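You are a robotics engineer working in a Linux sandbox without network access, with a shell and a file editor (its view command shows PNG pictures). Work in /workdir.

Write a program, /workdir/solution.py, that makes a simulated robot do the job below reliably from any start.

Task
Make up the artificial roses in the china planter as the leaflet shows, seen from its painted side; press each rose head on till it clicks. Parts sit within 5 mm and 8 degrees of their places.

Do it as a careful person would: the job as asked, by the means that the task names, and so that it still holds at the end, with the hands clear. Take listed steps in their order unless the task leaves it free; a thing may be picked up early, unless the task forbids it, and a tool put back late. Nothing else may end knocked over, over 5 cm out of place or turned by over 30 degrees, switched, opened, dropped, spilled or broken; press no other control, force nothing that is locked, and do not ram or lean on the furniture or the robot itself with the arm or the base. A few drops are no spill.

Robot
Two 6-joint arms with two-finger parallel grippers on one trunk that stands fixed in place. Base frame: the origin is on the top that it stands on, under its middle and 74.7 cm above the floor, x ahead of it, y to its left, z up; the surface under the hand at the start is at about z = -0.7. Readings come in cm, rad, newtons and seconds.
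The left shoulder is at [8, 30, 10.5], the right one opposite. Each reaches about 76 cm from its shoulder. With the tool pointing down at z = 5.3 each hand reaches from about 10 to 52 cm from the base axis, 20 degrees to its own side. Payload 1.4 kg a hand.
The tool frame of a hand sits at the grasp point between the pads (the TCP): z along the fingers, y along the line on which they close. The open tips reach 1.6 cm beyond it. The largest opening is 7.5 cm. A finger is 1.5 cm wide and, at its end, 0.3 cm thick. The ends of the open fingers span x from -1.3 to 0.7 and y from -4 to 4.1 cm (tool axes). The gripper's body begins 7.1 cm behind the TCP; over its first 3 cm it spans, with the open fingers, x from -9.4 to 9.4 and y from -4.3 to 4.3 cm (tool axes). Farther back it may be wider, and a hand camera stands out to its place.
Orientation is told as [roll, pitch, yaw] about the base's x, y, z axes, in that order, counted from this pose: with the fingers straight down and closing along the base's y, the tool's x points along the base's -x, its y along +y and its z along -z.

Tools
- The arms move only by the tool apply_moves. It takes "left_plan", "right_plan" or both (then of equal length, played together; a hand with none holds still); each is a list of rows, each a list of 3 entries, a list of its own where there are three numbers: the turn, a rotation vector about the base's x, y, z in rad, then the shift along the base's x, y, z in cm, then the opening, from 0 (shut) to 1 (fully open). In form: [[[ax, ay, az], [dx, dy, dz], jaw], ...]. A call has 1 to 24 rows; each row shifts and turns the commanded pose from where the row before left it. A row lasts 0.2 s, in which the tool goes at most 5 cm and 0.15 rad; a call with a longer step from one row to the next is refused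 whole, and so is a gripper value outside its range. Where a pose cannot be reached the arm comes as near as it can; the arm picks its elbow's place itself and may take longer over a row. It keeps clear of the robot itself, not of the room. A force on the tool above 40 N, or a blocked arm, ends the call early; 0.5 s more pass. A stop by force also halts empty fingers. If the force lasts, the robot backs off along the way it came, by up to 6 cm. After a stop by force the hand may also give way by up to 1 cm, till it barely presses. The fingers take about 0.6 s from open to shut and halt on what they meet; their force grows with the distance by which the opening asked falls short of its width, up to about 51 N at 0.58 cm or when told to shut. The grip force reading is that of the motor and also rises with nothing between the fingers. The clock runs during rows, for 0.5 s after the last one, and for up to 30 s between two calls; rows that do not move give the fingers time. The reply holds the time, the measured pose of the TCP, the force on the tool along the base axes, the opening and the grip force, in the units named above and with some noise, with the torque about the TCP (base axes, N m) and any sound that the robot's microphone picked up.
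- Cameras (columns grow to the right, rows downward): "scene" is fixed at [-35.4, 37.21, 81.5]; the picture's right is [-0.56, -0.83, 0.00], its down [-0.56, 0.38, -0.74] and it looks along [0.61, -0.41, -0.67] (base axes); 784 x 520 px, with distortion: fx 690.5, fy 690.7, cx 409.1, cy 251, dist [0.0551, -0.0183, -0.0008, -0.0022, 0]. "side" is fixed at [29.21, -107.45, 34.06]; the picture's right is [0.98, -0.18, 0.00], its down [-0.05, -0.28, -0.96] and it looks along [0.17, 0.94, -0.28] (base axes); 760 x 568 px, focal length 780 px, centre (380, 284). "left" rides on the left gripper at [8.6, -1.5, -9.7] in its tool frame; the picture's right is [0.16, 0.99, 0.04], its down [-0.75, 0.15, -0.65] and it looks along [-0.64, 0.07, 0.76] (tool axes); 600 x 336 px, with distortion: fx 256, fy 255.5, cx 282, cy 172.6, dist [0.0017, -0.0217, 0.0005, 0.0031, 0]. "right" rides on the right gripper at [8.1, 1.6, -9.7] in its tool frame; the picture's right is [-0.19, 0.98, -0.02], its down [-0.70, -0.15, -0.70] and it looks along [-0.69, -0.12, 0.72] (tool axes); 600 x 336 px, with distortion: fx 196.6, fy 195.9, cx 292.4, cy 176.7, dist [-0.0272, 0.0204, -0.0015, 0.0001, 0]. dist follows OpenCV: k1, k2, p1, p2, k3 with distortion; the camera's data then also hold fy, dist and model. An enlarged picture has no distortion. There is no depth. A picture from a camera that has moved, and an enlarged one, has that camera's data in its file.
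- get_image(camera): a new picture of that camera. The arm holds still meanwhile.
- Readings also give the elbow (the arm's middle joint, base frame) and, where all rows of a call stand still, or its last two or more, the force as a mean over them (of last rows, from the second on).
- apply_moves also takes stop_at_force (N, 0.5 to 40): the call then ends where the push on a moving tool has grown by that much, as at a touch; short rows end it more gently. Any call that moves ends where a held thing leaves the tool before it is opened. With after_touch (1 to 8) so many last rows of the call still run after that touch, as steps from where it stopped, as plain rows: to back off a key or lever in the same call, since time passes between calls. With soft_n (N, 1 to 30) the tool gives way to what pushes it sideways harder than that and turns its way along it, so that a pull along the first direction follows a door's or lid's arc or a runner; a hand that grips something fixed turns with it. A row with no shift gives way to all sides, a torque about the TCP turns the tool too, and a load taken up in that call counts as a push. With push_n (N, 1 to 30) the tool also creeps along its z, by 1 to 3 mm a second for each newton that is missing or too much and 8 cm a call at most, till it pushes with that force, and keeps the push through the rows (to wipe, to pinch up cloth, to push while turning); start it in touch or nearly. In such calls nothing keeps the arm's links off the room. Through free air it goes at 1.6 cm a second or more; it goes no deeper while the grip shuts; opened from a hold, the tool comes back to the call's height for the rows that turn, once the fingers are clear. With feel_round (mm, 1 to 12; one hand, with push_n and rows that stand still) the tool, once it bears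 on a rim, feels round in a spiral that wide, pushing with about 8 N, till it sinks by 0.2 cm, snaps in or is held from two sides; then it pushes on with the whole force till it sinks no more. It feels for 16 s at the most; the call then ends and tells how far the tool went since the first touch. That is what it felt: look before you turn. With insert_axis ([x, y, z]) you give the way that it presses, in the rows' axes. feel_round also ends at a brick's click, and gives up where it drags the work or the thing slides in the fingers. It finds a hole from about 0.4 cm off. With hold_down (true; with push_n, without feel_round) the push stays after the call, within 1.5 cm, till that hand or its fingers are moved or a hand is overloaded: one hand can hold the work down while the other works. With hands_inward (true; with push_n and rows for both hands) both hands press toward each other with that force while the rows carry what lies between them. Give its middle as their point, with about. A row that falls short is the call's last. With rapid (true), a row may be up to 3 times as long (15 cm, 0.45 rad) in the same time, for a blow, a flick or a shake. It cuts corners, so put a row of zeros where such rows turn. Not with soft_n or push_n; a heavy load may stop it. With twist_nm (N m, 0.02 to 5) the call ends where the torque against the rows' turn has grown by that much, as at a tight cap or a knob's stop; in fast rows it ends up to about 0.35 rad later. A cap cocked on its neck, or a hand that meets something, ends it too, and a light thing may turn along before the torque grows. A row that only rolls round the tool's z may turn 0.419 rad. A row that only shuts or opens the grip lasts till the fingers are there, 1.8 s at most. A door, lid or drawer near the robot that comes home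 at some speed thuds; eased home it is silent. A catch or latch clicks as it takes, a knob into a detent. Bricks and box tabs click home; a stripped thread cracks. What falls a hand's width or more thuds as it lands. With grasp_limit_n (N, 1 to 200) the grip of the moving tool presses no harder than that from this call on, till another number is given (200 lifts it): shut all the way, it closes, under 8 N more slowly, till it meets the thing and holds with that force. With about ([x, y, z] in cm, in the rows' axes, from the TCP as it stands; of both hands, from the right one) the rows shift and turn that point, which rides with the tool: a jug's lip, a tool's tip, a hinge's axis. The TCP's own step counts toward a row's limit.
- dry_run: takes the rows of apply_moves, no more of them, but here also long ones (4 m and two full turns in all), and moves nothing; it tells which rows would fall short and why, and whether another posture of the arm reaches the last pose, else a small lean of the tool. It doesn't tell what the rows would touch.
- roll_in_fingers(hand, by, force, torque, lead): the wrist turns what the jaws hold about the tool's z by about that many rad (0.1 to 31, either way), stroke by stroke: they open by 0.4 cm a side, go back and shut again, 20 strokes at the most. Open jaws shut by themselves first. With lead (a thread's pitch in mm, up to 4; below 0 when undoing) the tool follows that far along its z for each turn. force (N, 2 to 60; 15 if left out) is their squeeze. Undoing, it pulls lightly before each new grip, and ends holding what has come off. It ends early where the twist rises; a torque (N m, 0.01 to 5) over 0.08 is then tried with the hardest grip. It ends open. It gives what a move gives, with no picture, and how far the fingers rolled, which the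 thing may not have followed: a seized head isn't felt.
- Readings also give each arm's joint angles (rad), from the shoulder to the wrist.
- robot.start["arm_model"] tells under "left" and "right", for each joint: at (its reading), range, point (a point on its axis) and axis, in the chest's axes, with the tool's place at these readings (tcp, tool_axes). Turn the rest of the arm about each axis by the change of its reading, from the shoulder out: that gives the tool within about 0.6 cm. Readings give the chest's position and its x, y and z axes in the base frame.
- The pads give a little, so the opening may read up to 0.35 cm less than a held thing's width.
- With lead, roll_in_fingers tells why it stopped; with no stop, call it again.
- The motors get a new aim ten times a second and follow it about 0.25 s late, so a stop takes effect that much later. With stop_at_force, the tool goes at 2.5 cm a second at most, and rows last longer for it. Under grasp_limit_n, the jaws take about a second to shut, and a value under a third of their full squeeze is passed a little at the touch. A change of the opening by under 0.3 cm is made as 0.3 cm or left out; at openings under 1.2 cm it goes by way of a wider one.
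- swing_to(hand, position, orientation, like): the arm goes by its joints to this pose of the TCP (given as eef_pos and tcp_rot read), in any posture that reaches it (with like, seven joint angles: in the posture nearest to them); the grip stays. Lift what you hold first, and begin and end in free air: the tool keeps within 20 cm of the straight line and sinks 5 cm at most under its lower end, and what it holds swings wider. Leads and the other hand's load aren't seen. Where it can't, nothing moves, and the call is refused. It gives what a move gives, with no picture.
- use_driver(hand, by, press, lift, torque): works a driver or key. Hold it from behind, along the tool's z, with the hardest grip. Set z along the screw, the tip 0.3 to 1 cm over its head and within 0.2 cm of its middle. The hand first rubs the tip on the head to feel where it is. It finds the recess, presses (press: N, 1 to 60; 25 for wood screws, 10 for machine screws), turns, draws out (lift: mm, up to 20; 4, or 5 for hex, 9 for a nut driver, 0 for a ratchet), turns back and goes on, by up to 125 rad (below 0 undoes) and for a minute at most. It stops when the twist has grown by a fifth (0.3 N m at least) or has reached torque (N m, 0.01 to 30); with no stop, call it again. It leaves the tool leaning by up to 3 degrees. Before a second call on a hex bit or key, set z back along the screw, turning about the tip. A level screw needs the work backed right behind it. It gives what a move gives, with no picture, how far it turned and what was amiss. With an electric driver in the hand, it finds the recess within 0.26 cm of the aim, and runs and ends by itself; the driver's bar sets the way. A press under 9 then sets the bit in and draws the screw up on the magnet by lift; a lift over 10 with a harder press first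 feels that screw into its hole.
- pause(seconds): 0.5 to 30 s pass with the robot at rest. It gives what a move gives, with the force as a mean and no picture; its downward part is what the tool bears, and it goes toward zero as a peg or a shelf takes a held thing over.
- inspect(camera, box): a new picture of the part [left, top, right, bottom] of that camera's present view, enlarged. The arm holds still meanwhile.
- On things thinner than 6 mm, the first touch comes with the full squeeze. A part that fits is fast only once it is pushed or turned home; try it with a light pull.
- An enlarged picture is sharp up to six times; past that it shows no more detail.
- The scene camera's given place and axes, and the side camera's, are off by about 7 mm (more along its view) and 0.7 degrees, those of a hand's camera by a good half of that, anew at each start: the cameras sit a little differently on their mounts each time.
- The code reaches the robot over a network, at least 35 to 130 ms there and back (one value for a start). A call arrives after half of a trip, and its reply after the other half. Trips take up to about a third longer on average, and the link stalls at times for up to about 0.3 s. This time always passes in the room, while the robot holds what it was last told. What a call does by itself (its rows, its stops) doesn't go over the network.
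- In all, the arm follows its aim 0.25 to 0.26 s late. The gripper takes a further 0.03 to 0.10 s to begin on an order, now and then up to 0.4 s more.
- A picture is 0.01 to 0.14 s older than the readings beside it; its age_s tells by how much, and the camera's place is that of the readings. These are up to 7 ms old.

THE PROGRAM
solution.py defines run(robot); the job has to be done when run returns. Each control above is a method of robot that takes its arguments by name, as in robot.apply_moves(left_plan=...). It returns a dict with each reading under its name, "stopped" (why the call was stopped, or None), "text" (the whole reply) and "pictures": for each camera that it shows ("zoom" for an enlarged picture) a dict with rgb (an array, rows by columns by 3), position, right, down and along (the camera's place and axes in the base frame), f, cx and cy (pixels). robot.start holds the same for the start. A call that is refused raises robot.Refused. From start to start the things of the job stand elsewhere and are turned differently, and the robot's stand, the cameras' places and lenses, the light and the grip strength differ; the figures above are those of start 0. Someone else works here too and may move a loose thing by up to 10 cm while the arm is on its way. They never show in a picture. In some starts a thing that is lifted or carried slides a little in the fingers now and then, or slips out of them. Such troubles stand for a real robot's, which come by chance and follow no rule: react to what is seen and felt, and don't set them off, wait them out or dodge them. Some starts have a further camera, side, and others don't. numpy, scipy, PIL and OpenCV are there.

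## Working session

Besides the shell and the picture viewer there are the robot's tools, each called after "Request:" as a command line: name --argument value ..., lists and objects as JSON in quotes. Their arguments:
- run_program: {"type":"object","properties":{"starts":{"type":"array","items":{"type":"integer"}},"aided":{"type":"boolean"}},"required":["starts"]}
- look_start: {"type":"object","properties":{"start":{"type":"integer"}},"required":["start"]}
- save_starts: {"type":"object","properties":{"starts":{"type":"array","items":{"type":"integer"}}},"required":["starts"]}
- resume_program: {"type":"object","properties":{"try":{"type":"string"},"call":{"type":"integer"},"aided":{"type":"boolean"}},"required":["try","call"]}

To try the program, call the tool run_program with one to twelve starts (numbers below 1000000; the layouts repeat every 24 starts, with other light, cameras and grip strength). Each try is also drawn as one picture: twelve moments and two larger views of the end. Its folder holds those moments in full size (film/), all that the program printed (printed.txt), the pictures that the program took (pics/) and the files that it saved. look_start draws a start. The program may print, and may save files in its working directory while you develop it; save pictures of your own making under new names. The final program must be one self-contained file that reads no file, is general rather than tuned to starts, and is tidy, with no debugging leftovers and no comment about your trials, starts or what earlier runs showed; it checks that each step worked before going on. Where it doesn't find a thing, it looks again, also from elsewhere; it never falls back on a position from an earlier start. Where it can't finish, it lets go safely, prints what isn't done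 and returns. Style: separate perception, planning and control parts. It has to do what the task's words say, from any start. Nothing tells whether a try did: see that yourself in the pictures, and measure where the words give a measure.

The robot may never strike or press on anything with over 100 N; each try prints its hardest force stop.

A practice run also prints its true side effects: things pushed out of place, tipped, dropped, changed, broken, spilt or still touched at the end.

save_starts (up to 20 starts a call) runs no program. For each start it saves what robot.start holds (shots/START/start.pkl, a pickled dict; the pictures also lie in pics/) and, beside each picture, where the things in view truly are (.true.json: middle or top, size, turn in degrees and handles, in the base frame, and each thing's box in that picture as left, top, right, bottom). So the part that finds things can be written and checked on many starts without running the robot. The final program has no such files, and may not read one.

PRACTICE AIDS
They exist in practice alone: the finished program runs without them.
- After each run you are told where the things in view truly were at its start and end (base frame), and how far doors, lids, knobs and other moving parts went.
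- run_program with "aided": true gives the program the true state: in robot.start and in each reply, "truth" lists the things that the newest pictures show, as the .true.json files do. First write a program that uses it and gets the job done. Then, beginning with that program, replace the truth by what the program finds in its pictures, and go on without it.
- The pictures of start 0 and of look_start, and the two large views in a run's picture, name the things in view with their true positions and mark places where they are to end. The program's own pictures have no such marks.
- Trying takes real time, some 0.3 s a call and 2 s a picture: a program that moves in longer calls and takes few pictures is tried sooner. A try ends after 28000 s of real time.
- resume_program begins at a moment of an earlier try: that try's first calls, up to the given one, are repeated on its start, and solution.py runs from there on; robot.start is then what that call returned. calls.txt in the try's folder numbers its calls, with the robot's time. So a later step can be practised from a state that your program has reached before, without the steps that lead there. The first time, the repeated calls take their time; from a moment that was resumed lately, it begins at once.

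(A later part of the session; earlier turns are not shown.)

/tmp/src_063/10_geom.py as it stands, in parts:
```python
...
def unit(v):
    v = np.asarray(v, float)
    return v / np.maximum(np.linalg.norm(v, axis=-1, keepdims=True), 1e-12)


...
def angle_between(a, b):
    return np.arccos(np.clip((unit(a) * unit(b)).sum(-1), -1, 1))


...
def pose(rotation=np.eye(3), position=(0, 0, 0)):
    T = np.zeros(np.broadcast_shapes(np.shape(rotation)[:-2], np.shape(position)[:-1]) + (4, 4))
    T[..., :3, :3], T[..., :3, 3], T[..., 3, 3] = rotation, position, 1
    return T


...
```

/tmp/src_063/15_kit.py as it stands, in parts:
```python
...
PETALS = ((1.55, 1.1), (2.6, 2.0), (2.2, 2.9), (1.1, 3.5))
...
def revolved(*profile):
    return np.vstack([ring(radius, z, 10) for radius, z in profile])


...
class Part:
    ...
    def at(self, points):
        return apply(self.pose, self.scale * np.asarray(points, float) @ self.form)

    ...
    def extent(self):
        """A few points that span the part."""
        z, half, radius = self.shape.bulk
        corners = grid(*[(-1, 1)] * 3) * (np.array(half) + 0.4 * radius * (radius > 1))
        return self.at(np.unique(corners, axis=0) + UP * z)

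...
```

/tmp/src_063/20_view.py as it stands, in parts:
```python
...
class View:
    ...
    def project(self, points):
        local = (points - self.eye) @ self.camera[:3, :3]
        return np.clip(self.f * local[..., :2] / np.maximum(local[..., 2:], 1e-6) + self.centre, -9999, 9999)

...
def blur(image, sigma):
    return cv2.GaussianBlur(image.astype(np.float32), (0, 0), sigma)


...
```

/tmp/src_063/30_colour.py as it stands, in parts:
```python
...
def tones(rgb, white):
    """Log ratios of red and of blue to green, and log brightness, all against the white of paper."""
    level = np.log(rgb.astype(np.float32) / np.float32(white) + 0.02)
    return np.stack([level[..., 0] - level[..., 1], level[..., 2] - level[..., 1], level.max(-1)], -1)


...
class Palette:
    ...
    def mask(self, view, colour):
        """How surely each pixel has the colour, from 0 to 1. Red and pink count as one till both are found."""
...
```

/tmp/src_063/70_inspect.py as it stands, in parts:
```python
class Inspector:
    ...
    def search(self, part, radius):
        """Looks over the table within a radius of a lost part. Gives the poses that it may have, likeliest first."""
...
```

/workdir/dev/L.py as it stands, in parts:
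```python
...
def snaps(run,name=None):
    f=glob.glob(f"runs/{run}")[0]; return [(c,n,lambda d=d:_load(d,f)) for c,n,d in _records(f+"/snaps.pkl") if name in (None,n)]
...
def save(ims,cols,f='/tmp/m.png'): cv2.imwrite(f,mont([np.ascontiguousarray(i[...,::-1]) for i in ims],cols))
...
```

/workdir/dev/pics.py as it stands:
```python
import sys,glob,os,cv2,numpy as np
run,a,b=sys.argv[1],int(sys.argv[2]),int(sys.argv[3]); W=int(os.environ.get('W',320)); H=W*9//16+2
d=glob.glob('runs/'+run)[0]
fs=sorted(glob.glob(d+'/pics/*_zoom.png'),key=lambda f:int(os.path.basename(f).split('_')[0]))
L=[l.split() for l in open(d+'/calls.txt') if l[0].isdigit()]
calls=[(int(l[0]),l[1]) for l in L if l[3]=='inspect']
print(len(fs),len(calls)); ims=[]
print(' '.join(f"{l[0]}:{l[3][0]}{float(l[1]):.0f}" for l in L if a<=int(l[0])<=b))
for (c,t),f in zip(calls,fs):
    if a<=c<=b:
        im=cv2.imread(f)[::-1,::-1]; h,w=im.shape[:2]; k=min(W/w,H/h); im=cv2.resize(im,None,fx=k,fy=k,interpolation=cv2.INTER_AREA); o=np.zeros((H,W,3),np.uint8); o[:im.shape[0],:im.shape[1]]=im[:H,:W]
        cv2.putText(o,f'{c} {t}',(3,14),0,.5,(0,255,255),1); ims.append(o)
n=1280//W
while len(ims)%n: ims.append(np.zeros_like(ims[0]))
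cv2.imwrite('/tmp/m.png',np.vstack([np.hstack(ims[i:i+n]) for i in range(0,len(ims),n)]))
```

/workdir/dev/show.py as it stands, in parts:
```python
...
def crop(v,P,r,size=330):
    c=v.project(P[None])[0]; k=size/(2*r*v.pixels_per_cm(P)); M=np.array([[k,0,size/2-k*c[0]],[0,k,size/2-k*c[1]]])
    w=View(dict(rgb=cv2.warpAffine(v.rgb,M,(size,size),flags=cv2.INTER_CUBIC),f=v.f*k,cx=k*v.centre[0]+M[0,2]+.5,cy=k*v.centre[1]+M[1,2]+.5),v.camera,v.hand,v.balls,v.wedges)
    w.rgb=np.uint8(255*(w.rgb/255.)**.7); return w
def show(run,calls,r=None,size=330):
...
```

View /tmp/m.png

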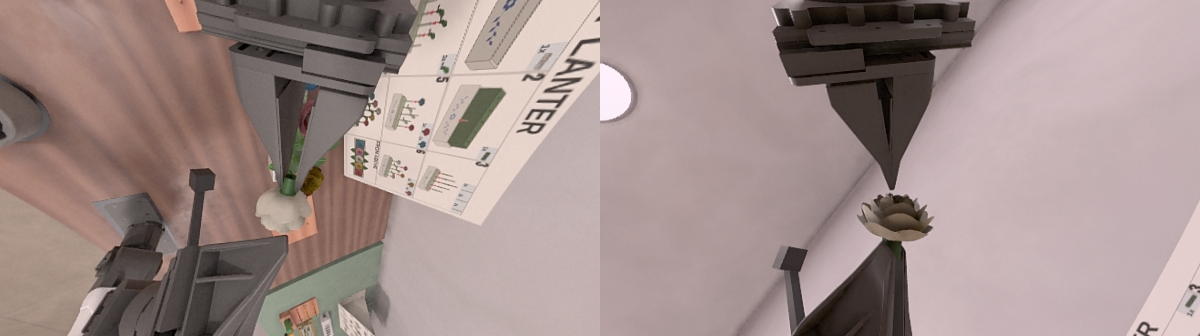

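```bash
cd /workdir && cp /tmp/solution_064.py solution.py; grep -h "left the tool" runs/0*/notes.txt | sed 's/.*apply_moves//; s/row [0-9]*/row N/' | sort | uniq -c; grep -n "def handover\|def hand_over\|def passing\|taker" src/45_grasp.py; sed -n 35,80p src/45_grasp.py; grep -n "ruffled" src/*.py; du -sh runs; ls runs | sed 's/_start.*//' | sort | uniq -c | tail -20 | tr '\n' ' '
```

```text
     10  stopped in row N (left hand): the held thing left the tool; the commanded pose is now the measured one None
      1  stopped in row N (left hand): the held thing left the tool; the commanded pose is now the measured one thud
     12  stopped in row N (right hand): the held thing left the tool; the commanded pose is now the measured one None
      3  stopped in row N (right hand): the held thing left the tool; the commanded pose is now the measured one thud
      1 [1021|117|666] TROUBLE the right arm stopped short: stopped in row N (right hand): the held thing left the tool; the commanded pose is now the measured one
      1 [1092|114|713] TROUBLE the right arm stopped short: stopped in row N (right hand): the held thing left the tool; the commanded pose is now the measured one
      1 [1380|170|841] TROUBLE the left arm stopped short: stopped in row N (left hand): the held thing left the tool; the commanded pose is now the measured one
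      1 [2087|168|1068] TROUBLE the left arm stopped short: stopped in row N (left hand): the held thing left the tool; the commanded pose is now the measured one
      1 [330|44|196] TROUBLE the left arm stopped short: stopped in row N (left hand): the held thing left the tool; the commanded pose is now the measured one
      1 [794|25|82] skipped the right arm stopped short: stopped in row N (right hand): the held thing left the tool; the commanded pose is now the measured one
64:def passing_styles(part):
247:    With a spot, the part is only to be moved there; a taker is the grasp that takes it over at that spot.
250:    def __init__(self, merit=-np.inf, arm=None, tool=None, spot=None, taker=None):
251:        self.merit, self.arm, self.tool, self.spot, self.taker = merit, arm, tool, spot, taker
346:    def handover(self, giver):
348:        part, taker = self.part, self.station.other(giver)
353:        onward = np.repeat(np.maximum(self.placing(taker, takes), -5.0), len(spins))
359:        totals = offers[order, None] + pick_comfort(self.now[taker], part, spots[order, None] @ takes) + onward
364:            space = self.station.space(taker, opening_for(part), [part], True)
367:                best = Grasp(merit, giver, give, spot, Grasp(onward[style], taker, takes[style]))
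def grasp_styles(part):
    """Ways to hold a part: the tool's poses in its frame, their merits, and which are fit to assemble it with."""
    if part.kind == "block":
        styles = grid(np.arange(-0.45, 0.56, 0.1), [0], [0], np.linspace(-4, 4, 5), [BLOCK[2] - 0.35], [0])
        tilt, turn, lean, x, z, depth = styles.T
        merit = -np.abs(tilt - 0.15) - 0.25 * np.abs(x)
    elif part.kind == "leaf":
        tilts = np.arange(-0.3, 0.71, 0.1)
        styles = np.vstack([grid(tilts, np.linspace(-0.6, 0.6, 7), [0], [0], [1.25], [0.9]),
                            grid(tilts[5:], [-1.45, -1.15, -0.85, 0.85, 1.15, 1.45], [0], [0], [1.7], [0.9]),
                            grid(tilts[2::2], [-0.5, 0, 0.5], [-0.55, -0.3, 0.3, 0.55], [0], [1.15, 1.5], [0.9])])
        tilt, turn, lean, x, z, depth = styles.T
        merit = -np.abs(tilt - 0.45) - np.minimum(3 * turn ** 4, 1.2) - 2.6 * z * np.abs(lean)
    elif part.kind == "rose":
        styles = grid(np.r_[np.arange(-0.45, 0.85, 0.075), 1.0, 1.2, 1.4, 1.6, 1.8], [0], [0], [0], [2.15], [0.5])
        tilt, turn, lean, x, z, depth = styles.T
        merit = -3 * np.abs(tilt - 0.6)
    else:
        height = STEM_HEIGHT[part.name]
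        levels = np.arange(8.0, min(height - 1.1, 14.5), 1.2)
        styles = np.vstack([grid(np.arange(0.1, 1.15, 0.13), [0], [0], [0], levels, [0.4]),
                            grid([1.1, 1.25, 1.4], [0], [0], [0], levels, [1.3])])
        styles = styles[(height - styles[:, 4]) * part.scale * np.cos(styles[:, 0]) < 6.0]
        tilt, turn, lean, x, z, depth = styles.T
        merit = -0.15 * np.clip(z * part.scale + 14 * tilt - 18, 0, 4) - 0.4 * np.abs(tilt - 0.45) - (depth > 1)
    proper = (lean == 0) & (np.abs(turn) < 0.7) & ((tilt < 0.9) | (part.kind == "stem"))
    return styled_tools(part, styles), merit, proper


def passing_styles(part):
    """The tool's poses for a hand that holds a part out by its foot, and for the hand that takes it over."""
    if part.kind == "stem":
        styles = (grid(np.outer([1, -1], np.arange(1.1, 2.2, 0.2)).ravel(), [0], [0], [0], [1.5, 3.0], [1.3]),
                  grid([0.3, 0.5, 0.7], [0], [0], [0], [STEM_HEIGHT[part.name] / 2 + 3.5], [0.4]))
    elif part.kind == "leaf":
        styles = (grid(np.arange(-0.3, 0.7, 0.15), [0], [math.pi], [0], [-0.15], [0.9]),
                  grid([0.1, 0.25], [0], [0], [0], [1.8], [0.9]))
    else:
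        styles = (grid(np.arange(-0.45, 0.7, 0.15), [0], math.pi + np.array([-0.4, 0, 0.4]), [0], [0.3], [0.9]),
                  grid([0.3, 0.45, 0.6], [0], [0], [0], [2.15], [0.5]))
    return [styled_tools(part, each) for each in styles]


def styled_tools(part, styles):
    """Tool poses from rows of tilt, turn, lean, the pinched point's x and z, and its depth beyond the TCP."""
    tilt, turn, lean, x, z, depth = styles.T
src/30_colour.py:65:        if colour == "ruffled":
src/34_survey.py:85:        colour, apartness = ("ruffled", 2.0) if name == "white rose" else (shape.pieces[-1][0], 1.0)
15G	runs
      1 047       1 048       1 049       1 050       1 051       1 052       1 053      12 054      12 055      12 056       1 057       1 058      12 059      12 060       1 061       1 062      12 063      12 064       2 065       1 066 
```

```bash
cd /workdir && python3 - <<'E'
import glob,re
for f in sorted(glob.glob('runs/0[3-6]*/notes.txt')):
    L=open(f).read().split('\n')
    for i,l in enumerate(L):
        m=re.search(r'\] take (\w+ rose) .*\] \[([^\]]*)\] ',l)
        if m:
            foot=[float(x) for x in m.group(2).split()]
            if foot[2]>23:
                print(f.split('/')[1],m.group(1))
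                for k in L[max(i-2,0):i+5]:
                    if 'place' in k or 'confirm' in k or 'grip' in k or 'TROUBLE' in k: print('    ',k[:150])
E
```

```text
032_start109 yellow rose
     [1158|67|761]   grip [0.09 0.02 0.05] 0.95 [-0.4 -1.   0.3]
     [1181|67|768]   place yellow rose [0.94] 0.85 [ 24.22 -10.03  32.59] [0.55 0.82 0.13]
     [1189|68|771]   place yellow rose [1.01] 0.98 [ 23.89 -10.03  32.66] [0.61 0.78 0.13]
     [1189|68|771]   confirm [ 0.24 -0.    0.06]
     [1202|68|777]   grip [ 0.1  -0.   -0.03] 4.59 [-0.4  1.   0.3]
042_start156 blue rose
     [1374|86|761]   grip [0.06 0.05 0.07] 0.84 [-0.6  1.5 -1.2]
     [1396|86|769]   place blue rose 0.98 0.99 [22.98 -7.03 32.1 ] [0.26 0.95 0.2 ]
     [1403|87|772]   place blue rose 1.07 0.98 [22.76 -6.9  32.07] [0.26 0.95 0.19]
     [1403|87|772]   confirm [ 0.09 -0.19 -0.09]
     [1414|87|777]   grip [ 0.1  -0.    0.09] 3.43 [-1.6 -0.3  0.1]
042_start158 white rose
     [1426|125|735]   grip [-0.04  0.02 -0.1 ] 0.86 [-1.6 -0.8  0.9]
     [1446|125|743]   place white rose 0.77 0.88 [32.87  0.88 30.7 ] [-0.24  0.95  0.2 ]
     [1453|125|746]   place white rose 0.52 0.91 [32.97  2.08 30.83] [-0.23  0.95  0.2 ]
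     [1453|125|746] TROUBLE the white rose is not where it was
042_start158 white rose
     [1516|134|775]   grip [-0.02  0.01  0.  ] 0.79 [-1.5 -0.9  3.6]
     [1538|135|782]   place white rose 0.82 0.91 [23.57  6.77 30.64] [ 0.16  0.99 -0.05]
     [1546|135|785]   place white rose 1.04 1.0 [23.71  6.78 30.8 ] [ 0.2   0.98 -0.05]
     [1546|135|785]   confirm [ 0.04 -0.25 -0.06]
     [1556|135|789]   grip [ 0.03  0.05 -0.09] 3.46 [-0.3  0.7  1. ]
054_start192 blue rose
     [1810|110|961]   grip [-0.1  -0.03 -0.09] 0.9 [-0.4  0.1  2.5] 22.1
     [1827|110|969]   place blue rose 1.03 0.97 [27.21  0.99 29.69] [-0.16  0.98  0.12]
     [1834|110|972]   place blue rose 1.04 0.97 [27.21  1.3  29.47] [-0.21  0.97  0.12]
     [1834|110|972]   confirm [ 0.16  0.04 -0.34]
     [1843|110|978]   grip [ 0.11 -0.02 -0.08] 3.67 [ 1.   0.1 -0.7] 16.0
054_start194 yellow rose
     [1510|100|777]   grip [ 0.1   0.08 -0.03] 0.81 [-0.2 -0.1  0.1] 18.7
     [1530|100|784]   place yellow rose 1.1 0.96 [25.6   4.52 32.26] [-0.33  0.94 -0.07]
     [1542|101|788]   place yellow rose 1.12 0.89 [25.88  4.56 32.18] [-0.36  0.93 -0.08]
     [1542|101|788]   confirm [0.11 0.23 0.01]
     [1557|101|794]   grip [-0.07  0.06 -0.09] 3.29 [-0.1  0.6  0.3] 16.2
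054_start195 blue rose
     [1414|118|729]   grip [-0.05  0.06 -0.02] 1.05 [-1.3  0.9  2.8] 17.6
     [1467|118|737]   place blue rose 1.04 1.0 [34.33 11.01 27.11] [-0.16  0.97 -0.18]
     [1476|118|740]   place blue rose 1.2 1.0 [34.31 10.93 27.05] [-0.15  0.97 -0.18]
     [1476|118|740]   confirm [-0.03  0.01  0.09]
     [1487|118|745]   grip [-0.08 -0.06 -0.02] 3.91 [-0.6  0.9  0.6] 16.3
055_start206 red rose
     [1338|105|761]   grip [-0.09 -0.04 -0.07] 0.87 [-0.9 -0.1  4.4] 16.3
     [1355|105|768]   place red rose 1.08 0.97 [32.35 -0.16 29.28] [ 0.22  0.97 -0.07]
     [1364|105|772]   place red rose 1.11 0.99 [32.3  -0.24 29.32] [ 0.2   0.98 -0.08]
     [1364|105|772]   confirm [0.09 0.05 0.06]
     [1376|105|779]   grip [ 0.05 -0.05  0.06] 3.33 [ 0.4  1.6 -0.2] 16.3
055_start207 yellow rose
     [1719|193|924]   grip [-0.01  0.07  0.02] 0.92 [ 0.6 -0.1  1. ] 26.5
     [1738|193|931]   place yellow rose 0.97 0.76 [27.37 -3.48 33.68] [-0.18  0.98 -0.03]
     [1746|193|934]   place yellow rose 0.89 0.85 [27.51 -3.78 33.7 ] [-0.2   0.98 -0.03]
     [1746|193|934]   confirm [0.1  0.05 0.31]
     [1759|193|941]   grip [-0.01  0.03 -0.04] 3.74 [1.5 1.1 0.8] 16.8
056_start223 blue rose
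     [1056|119|663]   grip [ 0.09 -0.03  0.18] 0.84 [0.1 0.5 4.6] 31.0
     [1075|119|671]   place blue rose 1.04 1.0 [24.98 -3.9  30.14] [0.54 0.83 0.17]
     [1082|119|674]   place blue rose 1.11 1.0 [24.93 -3.89 30.1 ] [0.54 0.82 0.17]
     [1082|119|674]   confirm [0.02 0.05 0.02]
     [1090|119|678]   grip [ 0.2  -0.13 -0.25] 3.63 [ 0.7 -0.5  1.4] 16.3
056_start225 red rose
     [1248|103|833]   grip [0.11 0.33 0.15] 0.84 [0.9 1.8 2.4] 26.2
     [1267|103|841]   place red rose 1.03 0.97 [43.67  1.13 26.29] [-0.41  0.84  0.35]
     [1272|103|844]   place red rose 1.09 1.0 [43.24  1.02 26.24] [-0.41  0.84  0.35]
     [1272|103|844]   confirm [-0.05 -0.44 -0.05]
     [1279|103|848]   grip [ 0.2  -0.03 -0.22] 3.53 [-0.2  0.   0.2] 16.3
059_start242 blue rose
     [1045|131|739]   grip [-0.13  0.11  0.32] 0.79 [ 0.6 -1.2  2.8] 35.1
     [1063|131|747]   place blue rose 1.14 1.0 [26.03 -2.7  29.6 ] [-0.25  0.97  0.  ]
     [1069|132|750]   place blue rose 1.11 0.99 [26.13 -2.79 29.81] [-0.23  0.97  0.01]
     [1069|132|750]   confirm [-0.16  0.04  0.2 ]
     [1076|132|754]   grip [ 0.08 -0.14 -0.14] 3.17 [-0.5  2.9  0. ] 15.9
060_start247 pink rose
     [1019|101|652]   grip [-0.38 -0.24  0.21] 0.85 [1.5 1.3 7.3] 24.3
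     [1042|101|660]   place pink rose 0.94 0.95 [28.17 -3.53 23.92] [0.44 0.84 0.32]
     [1049|101|663]   place pink rose 1.06 0.95 [28.19 -3.4  23.97] [0.43 0.84 0.32]
     [1049|101|663]   confirm [-0.06  0.04 -0.13]
     [1058|101|667]   grip [ 0.15 -0.07 -0.46] 3.42 [-1.   0.5 -0.3] 16.4
062_start245 pink rose
     [758|38|469]   grip [ 0.24 -0.47  0.16] 0.8 [-0.8  1.6  1.1] 34.2
     [773|39|476]   place pink rose 1.11 0.98 [32.41  0.04 28.55] [ 0.2  -0.96 -0.18]
     [782|39|480]   place pink rose 1.1 0.97 [32.54  0.3  28.49] [ 0.17 -0.97 -0.18]
     [782|39|480]   confirm [0.02 0.11 0.24]
     [795|39|488]   grip [ 0.16  0.03 -0.12] 3.64 [-0.1 -0.4  0.4] 15.9
063_start257 white rose
     [1353|120|868]   grip [-0.08 -0.11  0.11] 1.02 [0.1 2.  4.1] 18.8
     [1372|120|876]   place white rose 0.64 0.76 [23.96  0.22 28.94] [ 0.44  0.9  -0.07]
     [1381|120|880]   place white rose 0.8 0.81 [23.41  0.01 28.92] [ 0.43  0.9  -0.07]
     [1381|120|880]   confirm [0.36 0.39 0.28]
     [1390|120|885]   grip [-0.01 -0.    0.05] 4.0 [0.4 2.9 0. ] 18.7
063_start258 white rose
     [1086|103|723]   grip [0.2  0.41 0.15] 0.95 [-0.9 -0.6  3.7] 27.9
     [1102|104|730]   place white rose 0.69 0.89 [20.24 -1.72 34.49] [-0.14  0.99 -0.11]
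     [1109|104|734]   place white rose 0.71 0.65 [20.18 -1.39 34.51] [-0.14  0.98 -0.11]
     [1109|104|734]   confirm [-0.22 -0.03 -0.25]
     [1121|104|742]   grip [-0.05  0.11  0.09] 3.6 [ 0.4 -0.3 -0.2] 16.7
```

```bash
cd /workdir && cat > /tmp/w.py <<'E'
import sys; sys.argv=['x']
__name__='x'
exec(open('/workdir/dev/show.py').read())
ims=[]
for run,calls in (('063_start257',(876,880)),('063_start258',(730,734)),('042_start158',(743,746))):
    for c,n,get in snaps(run,'fit'):
        if c not in calls: continue
        try: a=get()
        except Exception as e: print(run,e); continue
        I,part,views=a[:3]; before=part.pose.copy(); m0=part.middle
        if not hasattr(I.palette,'blush'): I.palette.blush=None
        I.fit(*a[1:]); print(run,c,'moved',(part.middle-m0)@before[:3,:3],angle_between(before[:3,2],part.axis))
        for v in views:
            w=crop(v,part.middle,4.5,200); im=w.rgb.copy()
            cv2.polylines(im,[cv2.convexHull(w.project(part.at(revolved(*PETALS))).astype(np.int32))],True,(255,0,255),1)
            ims.append(im)
            cut=v.cut(part.extent(),3.6,12)
            for col in ('white','ruffled'):
                m=I.palette.mask(cut,col); ims.append(cv2.resize(np.uint8(255*np.dstack([m]*3)),(200,200)))
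save(ims,6)
E
python3 /tmp/w.py 2>&1 | cut -c1-170; grep -n "rose" src/15_kit.py
```

```text
  place white rose 0.69 0.8 [22.89  1.25 29.16] [ 0.47  0.88 -0.09]
063_start257 876 moved [-0.44 -0.69  0.7 ] 0.03595231946165735
  place white rose 0.76 0.78 [23.4   0.02 28.92] [ 0.43  0.9  -0.07]
063_start257 880 moved [-0.27 -0.33 -0.42] 0.006143440166800575
  place white rose 0.69 0.89 [20.25 -1.71 34.49] [-0.14  0.98 -0.11]
063_start258 730 moved [ 0.01  0.15 -0.15] 0.02588787139681592
  place white rose 0.73 0.65 [20.17 -1.38 34.51] [-0.13  0.99 -0.11]
063_start258 734 moved [-0.   -0.06  0.34] 0.003633858070195889
042_start158 741
042_start158 746
110:def rose_shape(colour):
117:          **{colour + " rose": rose_shape(colour) for colour in ROSE_COLOURS}}
120:              "rose": [np.eye(3), *rot_exp(np.kron([[0.8], [1.57]], heading(np.arange(6) * math.pi / 3))),
123:              "rose": [np.eye(3), rot_x(math.pi)]}
```

View /tmp/m.png

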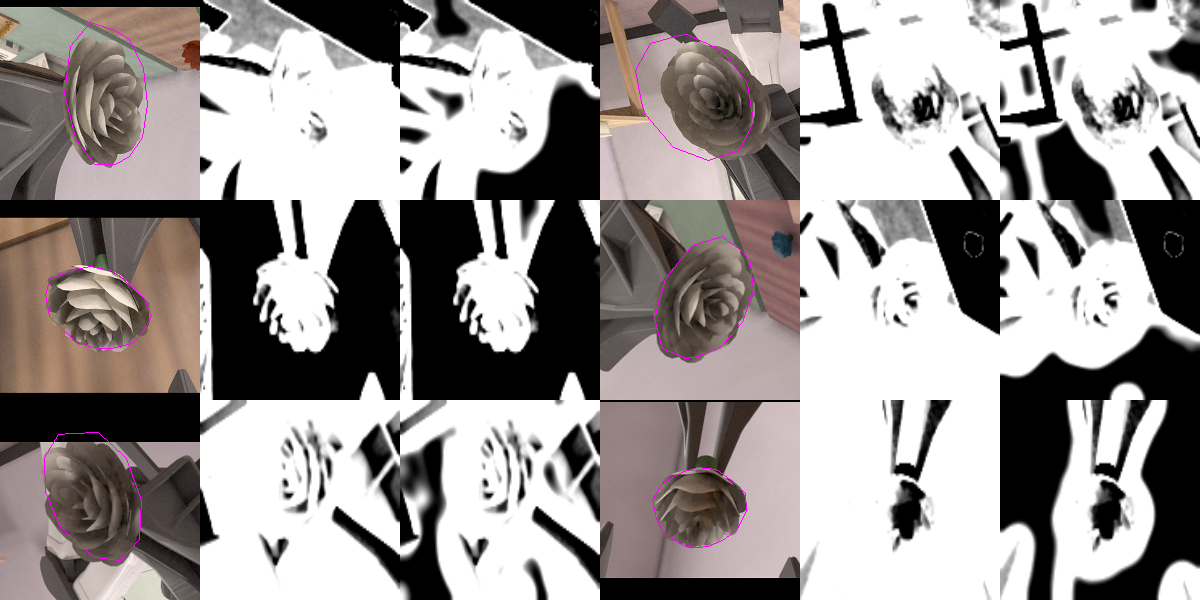

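```bash
cd /workdir && cat > /tmp/w2.py <<'E'
import sys; sys.argv=['x']
__name__='x'
exec(open('/workdir/dev/show.py').read())
def note(*a): pass
for run,c0 in (('054_start192',969),('054_start194',784),('054_start195',737),('055_start206',768),('055_start207',931),('056_start223',671),('056_start225',841),('059_start242',747),('060_start247',660),('062_start245',476),('063_start257',876),('063_start258',730)):
    for c,n,get in snaps(run,'fit'):
        if c!=c0: continue
        try: a=get()
        except Exception as e: print(run,'x',e); continue
        I,part,views=a[:3]; before=part.pose.copy(); m0=part.middle
        if not hasattr(I.palette,'blush'): I.palette.blush=None
        I.fit(*a[1:]); print(run,part.name,'moved',(part.middle-m0)@before[:3,:3],round(angle_between(before[:3,2],part.axis),2),[round(float(unit(v.eye-m0)@before[:3,2]),2) for v in views])
E
python3 /tmp/w2.py 2>&1 | cut -c1-170; sed -n 95,125p src/15_kit.py; sed -n 75,167p src/34_survey.py
```

```text
054_start192 x 967
054_start194 x 782
054_start195 x 735
055_start206 x 766
055_start207 x 929
056_start223 blue rose moved [-0.09  0.17 -0.11] 0.04 [0.77, -0.06]
056_start225 red rose moved [-0.11 -0.21  0.07] 0.08 [0.97, 0.33]
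059_start242 blue rose moved [-0.12 -0.06 -0.14] 0.05 [0.95, 0.74]
060_start247 pink rose moved [-0.26  0.38 -0.02] 0.06 [0.81, 0.07]
062_start245 pink rose moved [-0.15  0.14 -0.17] 0.05 [0.67, 0.95]
063_start257 white rose moved [-0.26 -0.63  0.98] 0.02 [0.74, 0.95]
063_start258 white rose moved [ 0.05  0.11 -0.09] 0.01 [0.86, 0.79]
        lines.append(ring(0.53, neck, 12))
    rods = [(STEM_RADIUS, 0.3, neck - 0.7), (TIP_RADIUS, neck + 0.2, height - 0.2)]
    return Shape(pieces, lines, rods, (height / 2, (0, 0, height / 2 - 0.4), 0.4), 0.25)


def leaf_shape():
    blade = np.vstack([BLADE, BLADE[::-1] * [1, -1, 1]])
    blades = [blade, blade * [-1, -1, 1]]
    pieces = [("green", revolved((HUB_RADIUS, 0), (HUB_RADIUS, HUB_HEIGHT)))]
    pieces += [("green", np.vstack([outline, outline - 0.06 * UP])) for outline in blades]
    lines = [ring(HUB_RADIUS, 0, 30), ring(HUB_RADIUS, HUB_HEIGHT, 20), ring(BORE_RADIUS, HUB_HEIGHT, 14)]
    rods = [(HUB_RADIUS, 0.05, 0.25), (HUB_RADIUS, 0.3, 0.55), (HUB_RADIUS, 0.65, 1.5)]
    return Shape(pieces, lines, rods, (1.0, (4.5, 0.45, 0), 1.0), 0.2, blades)


def rose_shape(colour):
    pieces = [("green", revolved((CALYX_RADIUS, 0), (CALYX_RADIUS, CALYX_HEIGHT))), (colour, revolved(*PETALS))]
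    return Shape(pieces, [ring(CALYX_RADIUS, 0, 20)], [(CALYX_RADIUS, 0.08, 0.8)], (1.75, (0.45, 0.45, 0), 1.75), 0.2)


SHAPES = {"planter": planter_shape(), "block": block_shape(), "leaf": leaf_shape(),
          **{name: stem_shape(height) for name, height in STEM_HEIGHT.items()},
          **{colour + " rose": rose_shape(colour) for colour in ROSE_COLOURS}}
REST_POSES = {"planter": [np.eye(3)], "block": rot_x(np.array([0, math.pi / 2])),
              "stem": rot_y(np.array([0, 1.55, -1.55])), "leaf": rot_x(np.array([0, 1.08, -1.08, math.pi])),
              "rose": [np.eye(3), *rot_exp(np.kron([[0.8], [1.57]], heading(np.arange(6) * math.pi / 3))),
                       rot_x(math.pi)]}
FLAT_POSES = {"block": [np.eye(3)], "stem": [rot_y(math.pi / 2)], "leaf": [np.eye(3), rot_x(math.pi)],
              "rose": [np.eye(3), rot_x(math.pi)]}


    def best_views(self, part):
        worth = [view.shows(part.extent(), 0, self.wedges).mean() ** 2 * view.pixels_per_cm(part.middle)
                 for view in self.views]
        return [self.views[k] for k in np.argsort(worth)[:-7:-1] if worth[k] > 0]

    def candidates(self, name, floor, scale, spread, rest=np.eye(3)):
        """Parts of that name that may be on the table, each after how well the views bear it out."""
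        shape = SHAPES[name]
        pieces = [corners @ rest.T for _, corners in shape.pieces]
        low, high = np.sort(shape.corners @ rest[2])[[0, -1]]
        colour, apartness = ("ruffled", 2.0) if name == "white rose" else (shape.pieces[-1][0], 1.0)
        cells = self.cells + UP * (floor + 0.75 * (high - low))
        evidence = self.evidence(colour, cells, 5 if name in STEM_HEIGHT else 1)
        places = self.places(evidence ** 2, pieces, 1 if "rose" in name else 45, floor - low, 3, apartness)
        found = []
        for worth, place in places:
            part = Part(name, place @ pose(rest), scale)
            if worth > 0.6 * places[0][0] or not found:
                seen = patches(part, self.best_views(part), self.palette, self.wedges, 2, 9)
                found.append((worth + 0.5 * search_pose(part, [patch for patch in seen if patch], spread), part))
        note(name, [round(float(w), 2) for w, _ in places], [round(float(w), 2) for w, _ in found])
        return found

    def find(self, name, floor, scale, spread):
        """The likeliest of the candidates."""
        return max(self.candidates(name, floor, scale, spread), key=lambda item: item[0])

    def find_rack(self, floor, scale):
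        """The pose of the rack, by the row of stems in it, and how well the views bear it out."""
        evidence = np.prod([self.evidence("green", self.cells + UP * (floor + z), 5) for z in (5.5, 8.5)], axis=0)
        return self.places(evidence, [ring(0.45, 0, 8, scale * x) for x in RACK_HOLES], 72, floor, 1)[0]

    def stems_in(self, rack, scale):
        """The five stems in a rack, told apart by their heights, and how clearly the worst one's tip shows."""
        heights = np.array([STEM_HEIGHT[name] for name in STEM_ROW])[:, None] + np.linspace(-3, 3, 12)
        stems = [Part("short stem", rack @ pose(position=(scale * x, 0, RACK_FLOOR)), scale) for x in RACK_HOLES]
        tips = []
        for stem in stems:
            seen = patches(stem, self.best_views(stem), self.palette, [solid_wedge(rack_solid(rack, scale))], 1, 12)
            search_pose(stem, [patch for patch in seen if patch], doubt(0.35, 0.01, 0.04))
            green = self.evidence("green", stem.at(heights.reshape(-1, 1) * UP).reshape(5, -1, 3), 9)
            tips.append(green[:, :5].mean(1) - green[:, 7:].mean(1))
        order = linear_sum_assignment(tips, maximize=True)
        note("stems", np.array(tips)[:, :3].round(1).ravel(), order[1])
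        return np.array(tips)[order].min(), [Part(STEM_ROW[j], stems[k].pose, scale) for k, j in zip(*order)]

    def find_small(self, names, floor, scale):
        """Leaves or roses, each with how well the views bear it out."""
        found = []
        for name in names:
            found.append(self.find(name, floor, scale, doubt(0.6, 0.5, 0.02, 0.06)))
            self.hide([found[-1][1]])
        return found

    def tell_apart(self, red, pink):
        """Gives the red rose the place of the redder of the two, and teaches the palette the difference."""
        hearts = np.array([rose.at(ring(0.7, 2.4, 24)) for rose in (red, pink)])
        votes, voters = Survey(self.views, self.palette, self.region).votes("redness", hearts)
        redness = votes.sum(1) / (voters.sum(1) + 1e-6)
        note("redness", redness)
        self.palette.blush = redness.mean()
        if redness[0] < redness[1]:
            red.pose, pink.pose = pink.pose, red.pose

    def find_kit(self, floor):
        """Every part of the kit, the planter and the block first, and the names of those not seen clearly."""
        self.keep_to_table(floor)
        self.palette.blush = None
        found = [self.find(name, floor, 1.0, doubt(1.0, 0.6, 0.0, 0.05, 0.04)) for name in ("planter", "block")]
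        large = [part for _, part in found]
        for part in large:
            fit_edges([part], [patches(part, self.best_views(part), self.palette, [], 0.5, 16)],
                      [doubt(0.4, 0.4, 0.0, 0.02, 0.02)])
        floor, scale = np.mean([(part.foot[2], part.scale) for part in large], axis=0)
        self.hide(large)
        roses = self.find_small([colour + " rose" for colour in ROSE_COLOURS], floor, scale)
        self.tell_apart(roses[0][1], roses[1][1])
        self.hide(large[1:], wholly=True)
        worth, rack = self.find_rack(floor, scale)
        stems = self.stems_in(rack, scale)[1]
        self.hide(stems)
        found += [(2.5 * worth, stem) for stem in stems] + self.find_small(["leaf"] * 3, floor, scale) + roses
        return [part for _, part in found], [part.name for worth, part in found if worth < 0.6]


def rack_solid(rack, scale):
    return shifted(rack, UP * scale * RACK[2] / 2), scale * RACK / 2, 0.0


def rack_round(stems, floor):
    """The pose of the rack in which the stems stand."""
    feet = np.array([stem.at(UP * RACK[2] / 2) for stem in stems])
    return pose(rot_z(bearing(np.linalg.svd(feet - feet.mean(0))[2][0])), np.r_[feet.mean(0)[:2], floor])
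```

```bash
cd /workdir && cat > /tmp/w3.py <<'E'
import sys; sys.argv=['x']
__name__='x'
exec(open('/workdir/dev/show.py').read())
def note(*a): pass
import re
ims=[]
for d in sorted(glob.glob('runs/063*'))+sorted(glob.glob('runs/060*'))[:6]:
    run=d.split('/')[1]
    L=open(d+'/notes.txt').read()
    cs=[int(m) for m in re.findall(r'\|(\d+)\] check white rose',L)][-1:]
    if '257' in run: cs=[876]
    if '258' in run: cs=[734]
    for c,n,get in snaps(run,'fit'):
        if c not in cs: continue
        a=get(); I,part,views=a[:3]
        v=views[-1]; w=crop(v,part.middle,4.5,210); raw=np.uint8(255*(w.rgb/255.)**(1/.7))
        t=tones(blur(raw,1.5),I.palette.whites[v.hand])
        ims+= [w.rgb, cv2.applyColorMap(np.uint8(np.clip((t[...,1]+.25)/.5,0,1)*255),cv2.COLORMAP_JET)]
        break
save(ims,6)
E
python3 /tmp/w3.py 2>&1 | cut -c1-170
```

```text
(no output)
```

View /tmp/m.png

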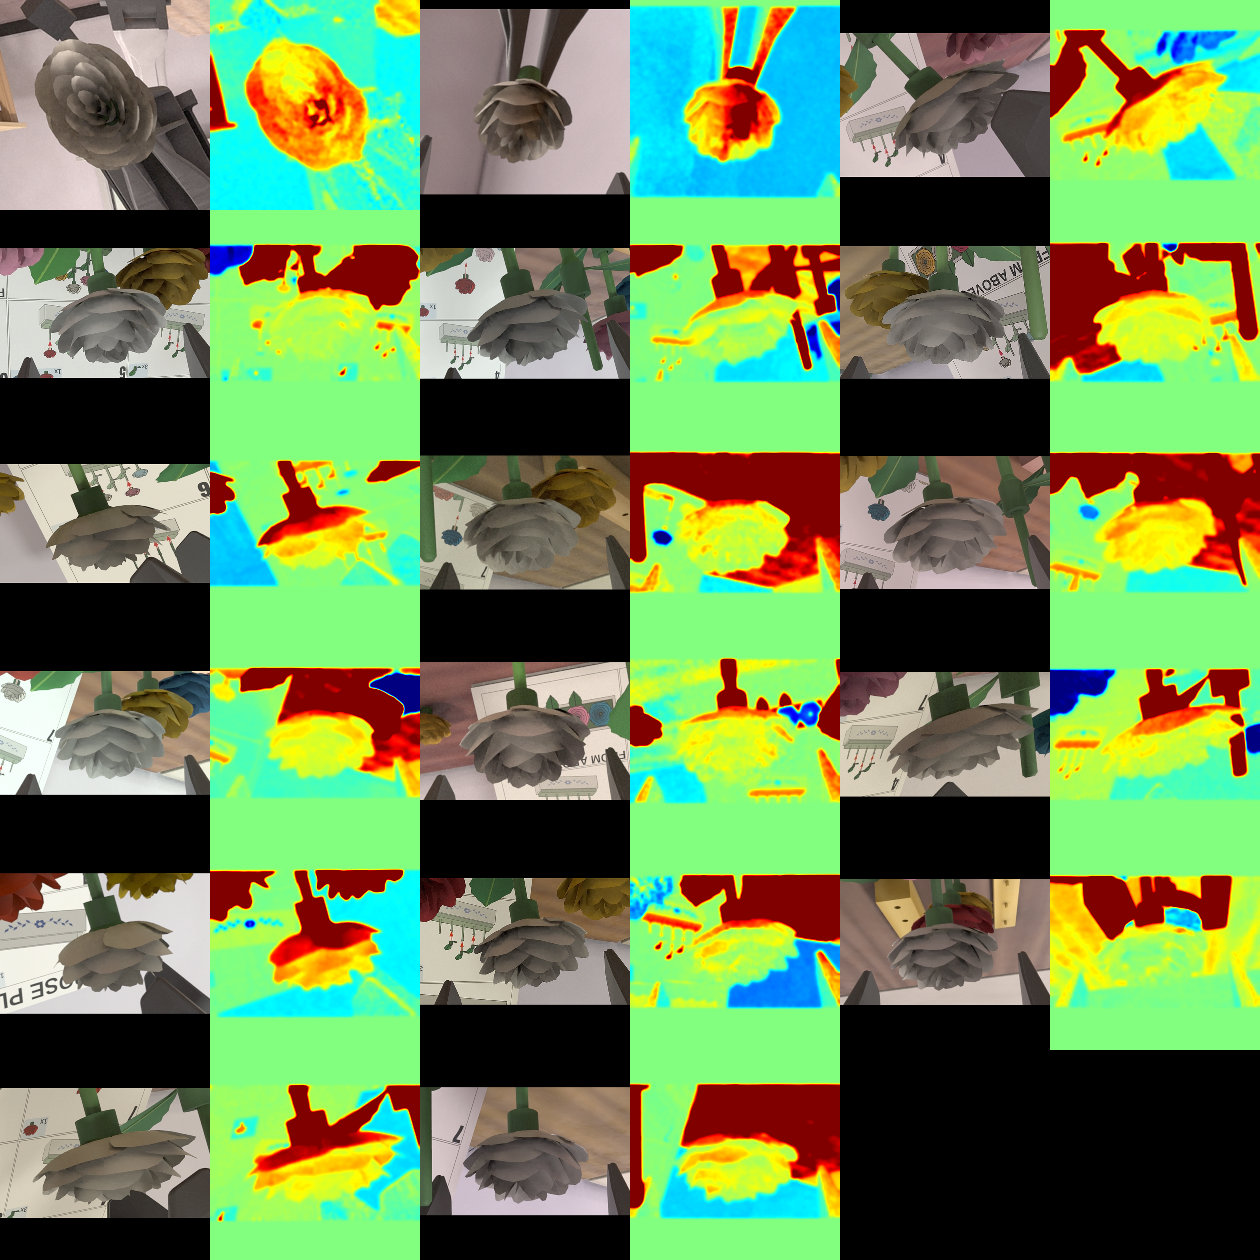

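```bash
cd /workdir && grep -H "TROUBLE.*\(slipped\|missed\)" runs/0[4-6]*/notes.txt | sed 's/runs.//; s/.notes.txt//' | cut -c1-110; python3 dev/pics.py 064_start275 815 960; cp /tmp/m.png /tmp/m1.png
```

```text
042_start165:[975|63|580] TROUBLE the leaf slipped out of the fingers
042_start165:[1108|71|645] TROUBLE the leaf slipped out of the fingers
043_start171:[1067|108|694] TROUBLE the pink rose slipped out of the fingers
043_start183:[403|47|299] TROUBLE the block slipped out of the fingers
043_start185:[1070|66|757] TROUBLE the red rose slipped out of the fingers
044_start183:[235|1|15] TROUBLE the block slipped out of the fingers
054_start191:[1488|170|676] TROUBLE the fingers missed the leaf
055_start198:[2010|157|1015] TROUBLE the white rose slipped out of the fingers
055_start200:[1016|100|564] TROUBLE the fingers missed the leaf
055_start201:[1486|146|824] TROUBLE the fingers missed the white rose
055_start203:[1295|158|700] TROUBLE the fingers missed the yellow rose
055_start207:[1663|186|878] TROUBLE the yellow rose slipped out of the fingers
059_start241:[441|60|246] TROUBLE the block slipped out of the fingers
059_start241:[532|78|297] TROUBLE the block slipped out of the fingers
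059_start242:[933|116|629] TROUBLE the blue rose slipped out of the fingers
060_start248:[982|117|608] TROUBLE the fingers missed the leaf
060_start250:[1169|106|770] TROUBLE the yellow rose slipped out of the fingers
060_start250:[1222|113|820] TROUBLE the yellow rose slipped out of the fingers
060_start250:[1324|129|900] TROUBLE the yellow rose slipped out of the fingers
063_start258:[1029|96|675] TROUBLE the fingers missed the white rose
527 527
815:i1342 816:a1346 817:i1347 818:a1349 819:a1350 820:a1351 821:a1352 822:a1353 823:i1353 824:i1353 825:a1356 826:a1356 827:a1357 828:a1359 829:a1360 830:a1361 831:a1363 832:a1364 833:a1366 834:a1368 835:a1369 836:s1370 837:s1371 838:a1373 839:a1374 840:a1378 841:i1378 842:a1383 843:i1383 844:a1386 845:a1386 846:a1387 847:i1387 848:i1387 849:a1388 850:a1389 851:a1390 852:a1391 853:i1391 854:i1391 855:a1392 856:a1393 857:a1394 858:i1394 859:i1395 860:a1396 861:a1396 862:a1397 863:a1398 864:a1399 865:a1401 866:a1402 867:a1402 868:i1402 869:i1403 870:a1404 871:a1404 872:a1405 873:a1406 874:a1408 875:a1409 876:a1410 877:a1412 878:a1413 879:a1414 880:a1416 881:a1418 882:s1419 883:s1420 884:a1422 885:a1423 886:a1428 887:a1432 888:a1433 889:a1434 890:a1435 891:a1436 892:a1437 893:a1438 894:a1439 895:a1441 896:a1442 897:a1444 898:a1446 899:i1447 900:a1450 901:i1451 902:a1454 903:i1454 904:a1458 905:i1459 906:a1467 907:a1469 908:a1471 909:i1471 910:a1473 911:a1474 912:a1476 913:a1480 914:a1481 915:a1483 916:a1489 917:i1489 918:a1493 919:i1493 920:a1495 921:a1496 922:a1496 923:i1497 924:i1497 925:a1499 926:a1500 927:a1501 928:a1502 929:a1503 930:a1504 931:a1504 932:a1505 933:a1506 934:a1508 935:a1509 936:a1510 937:a1512 938:a1513 939:a1515 940:a1516 941:a1517 942:a1518 943:a1519 944:a1521 945:a1522 946:i1522 947:i1523 948:a1527 949:a1532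 950:a1533 951:a1535 952:i1535 953:s1536 954:s1536 955:a1538 956:i1538 957:a1542 958:i1542 959:a1546 960:a1549
```

View /tmp/m1.png

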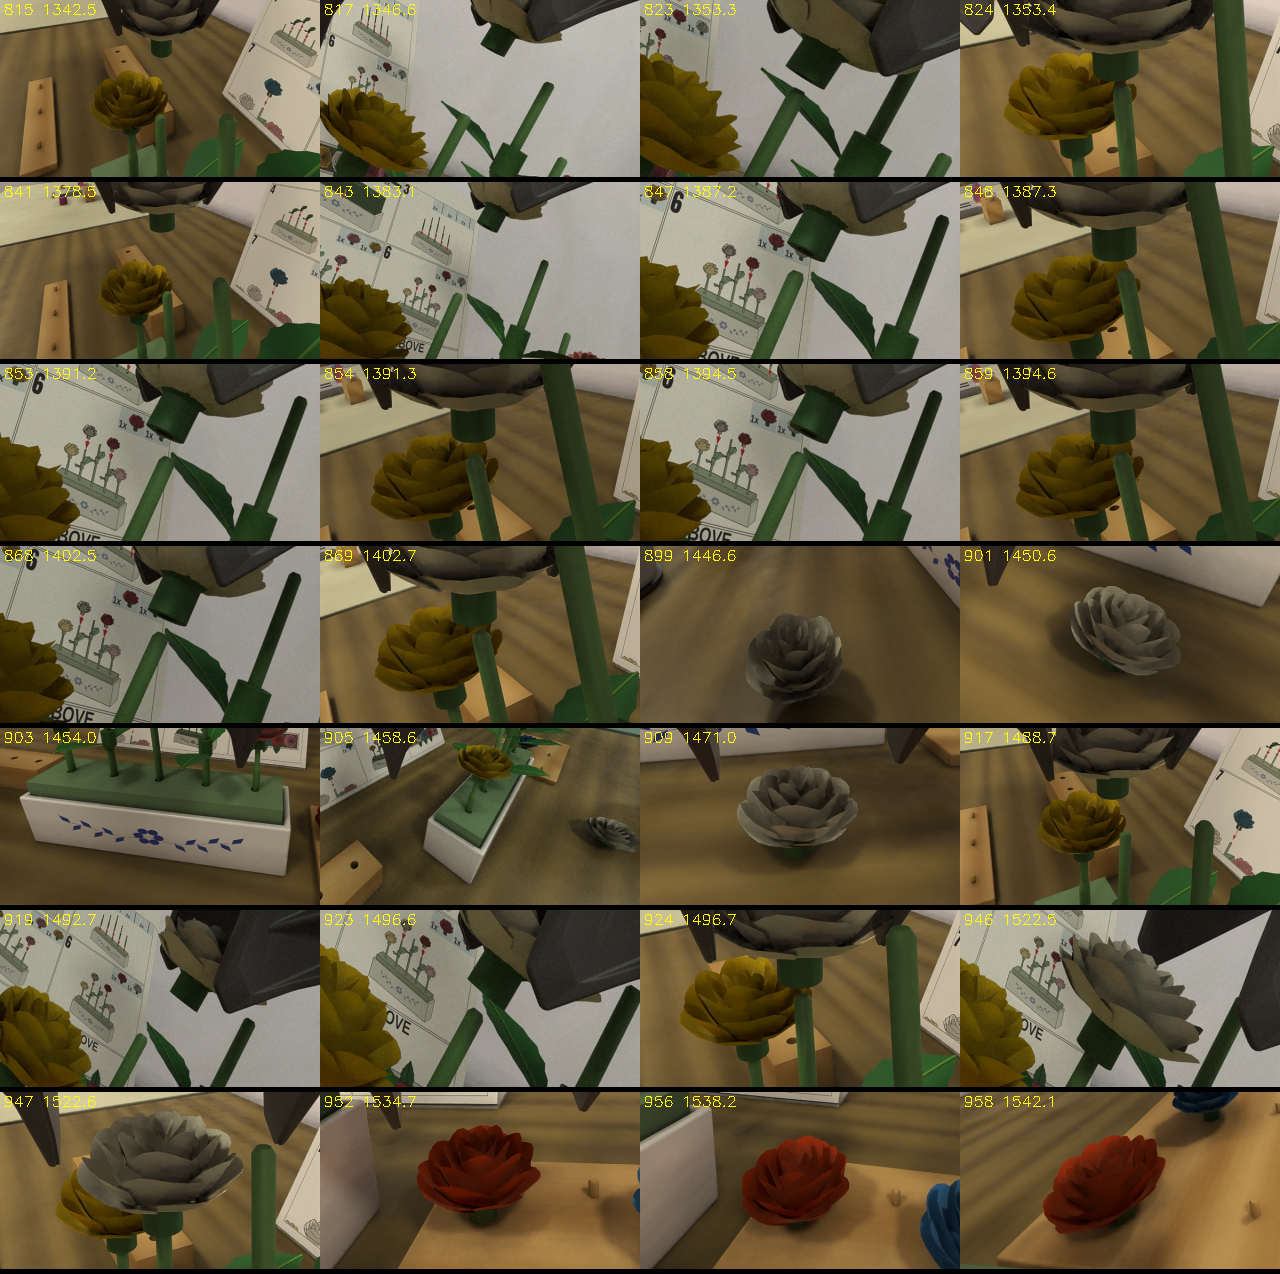

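```bash
cd /workdir && W=128 python3 dev/pics.py 064_start275 1010 1418 | head -1; awk '$1>=1010{printf "%s", substr($4,1,1)}' runs/064_start275/calls.txt | fold -w 200; cat runs/064_start275/printed.txt
```

```text
527 527
iiaaiiiaiiiaaiiiaiiiaaiiiiaiiaaiaiaaaiiaaiiaiiaiiiaiiiaiiiaiiiaiiiaaaiiiiaiiiaiiaiiaiiaaiiiaaaiaissaiaiaaaiaaaiaiiaiiaiiaiaaiaiaaiiaiiiaiiiaiiaaiiiaaiiiiaaiiaiiiiaiiiaiiaaiiiiaiiiiaiiiaiiiaaiaiaaiiiai
iaiaaiiaiiiiaiiiiaaiiaiiaaiiiiaiiaiiaiiiaiiiaiiiiaaiaiaiaiaaaiaaaaaaaaaaiaiaaaiiaaaaaaaaaaaaiiaaaiaaaaaaaaiaiaaaiiaaaaaaaaaaaaaiiaiaiaiaiaiaiaiaiaiaiaiaiaiaiaiaiaaaaaaaaaaaaaaiaiaiaiaiaiaiaiaiaiaiaiai
aiaiaiaaa
```

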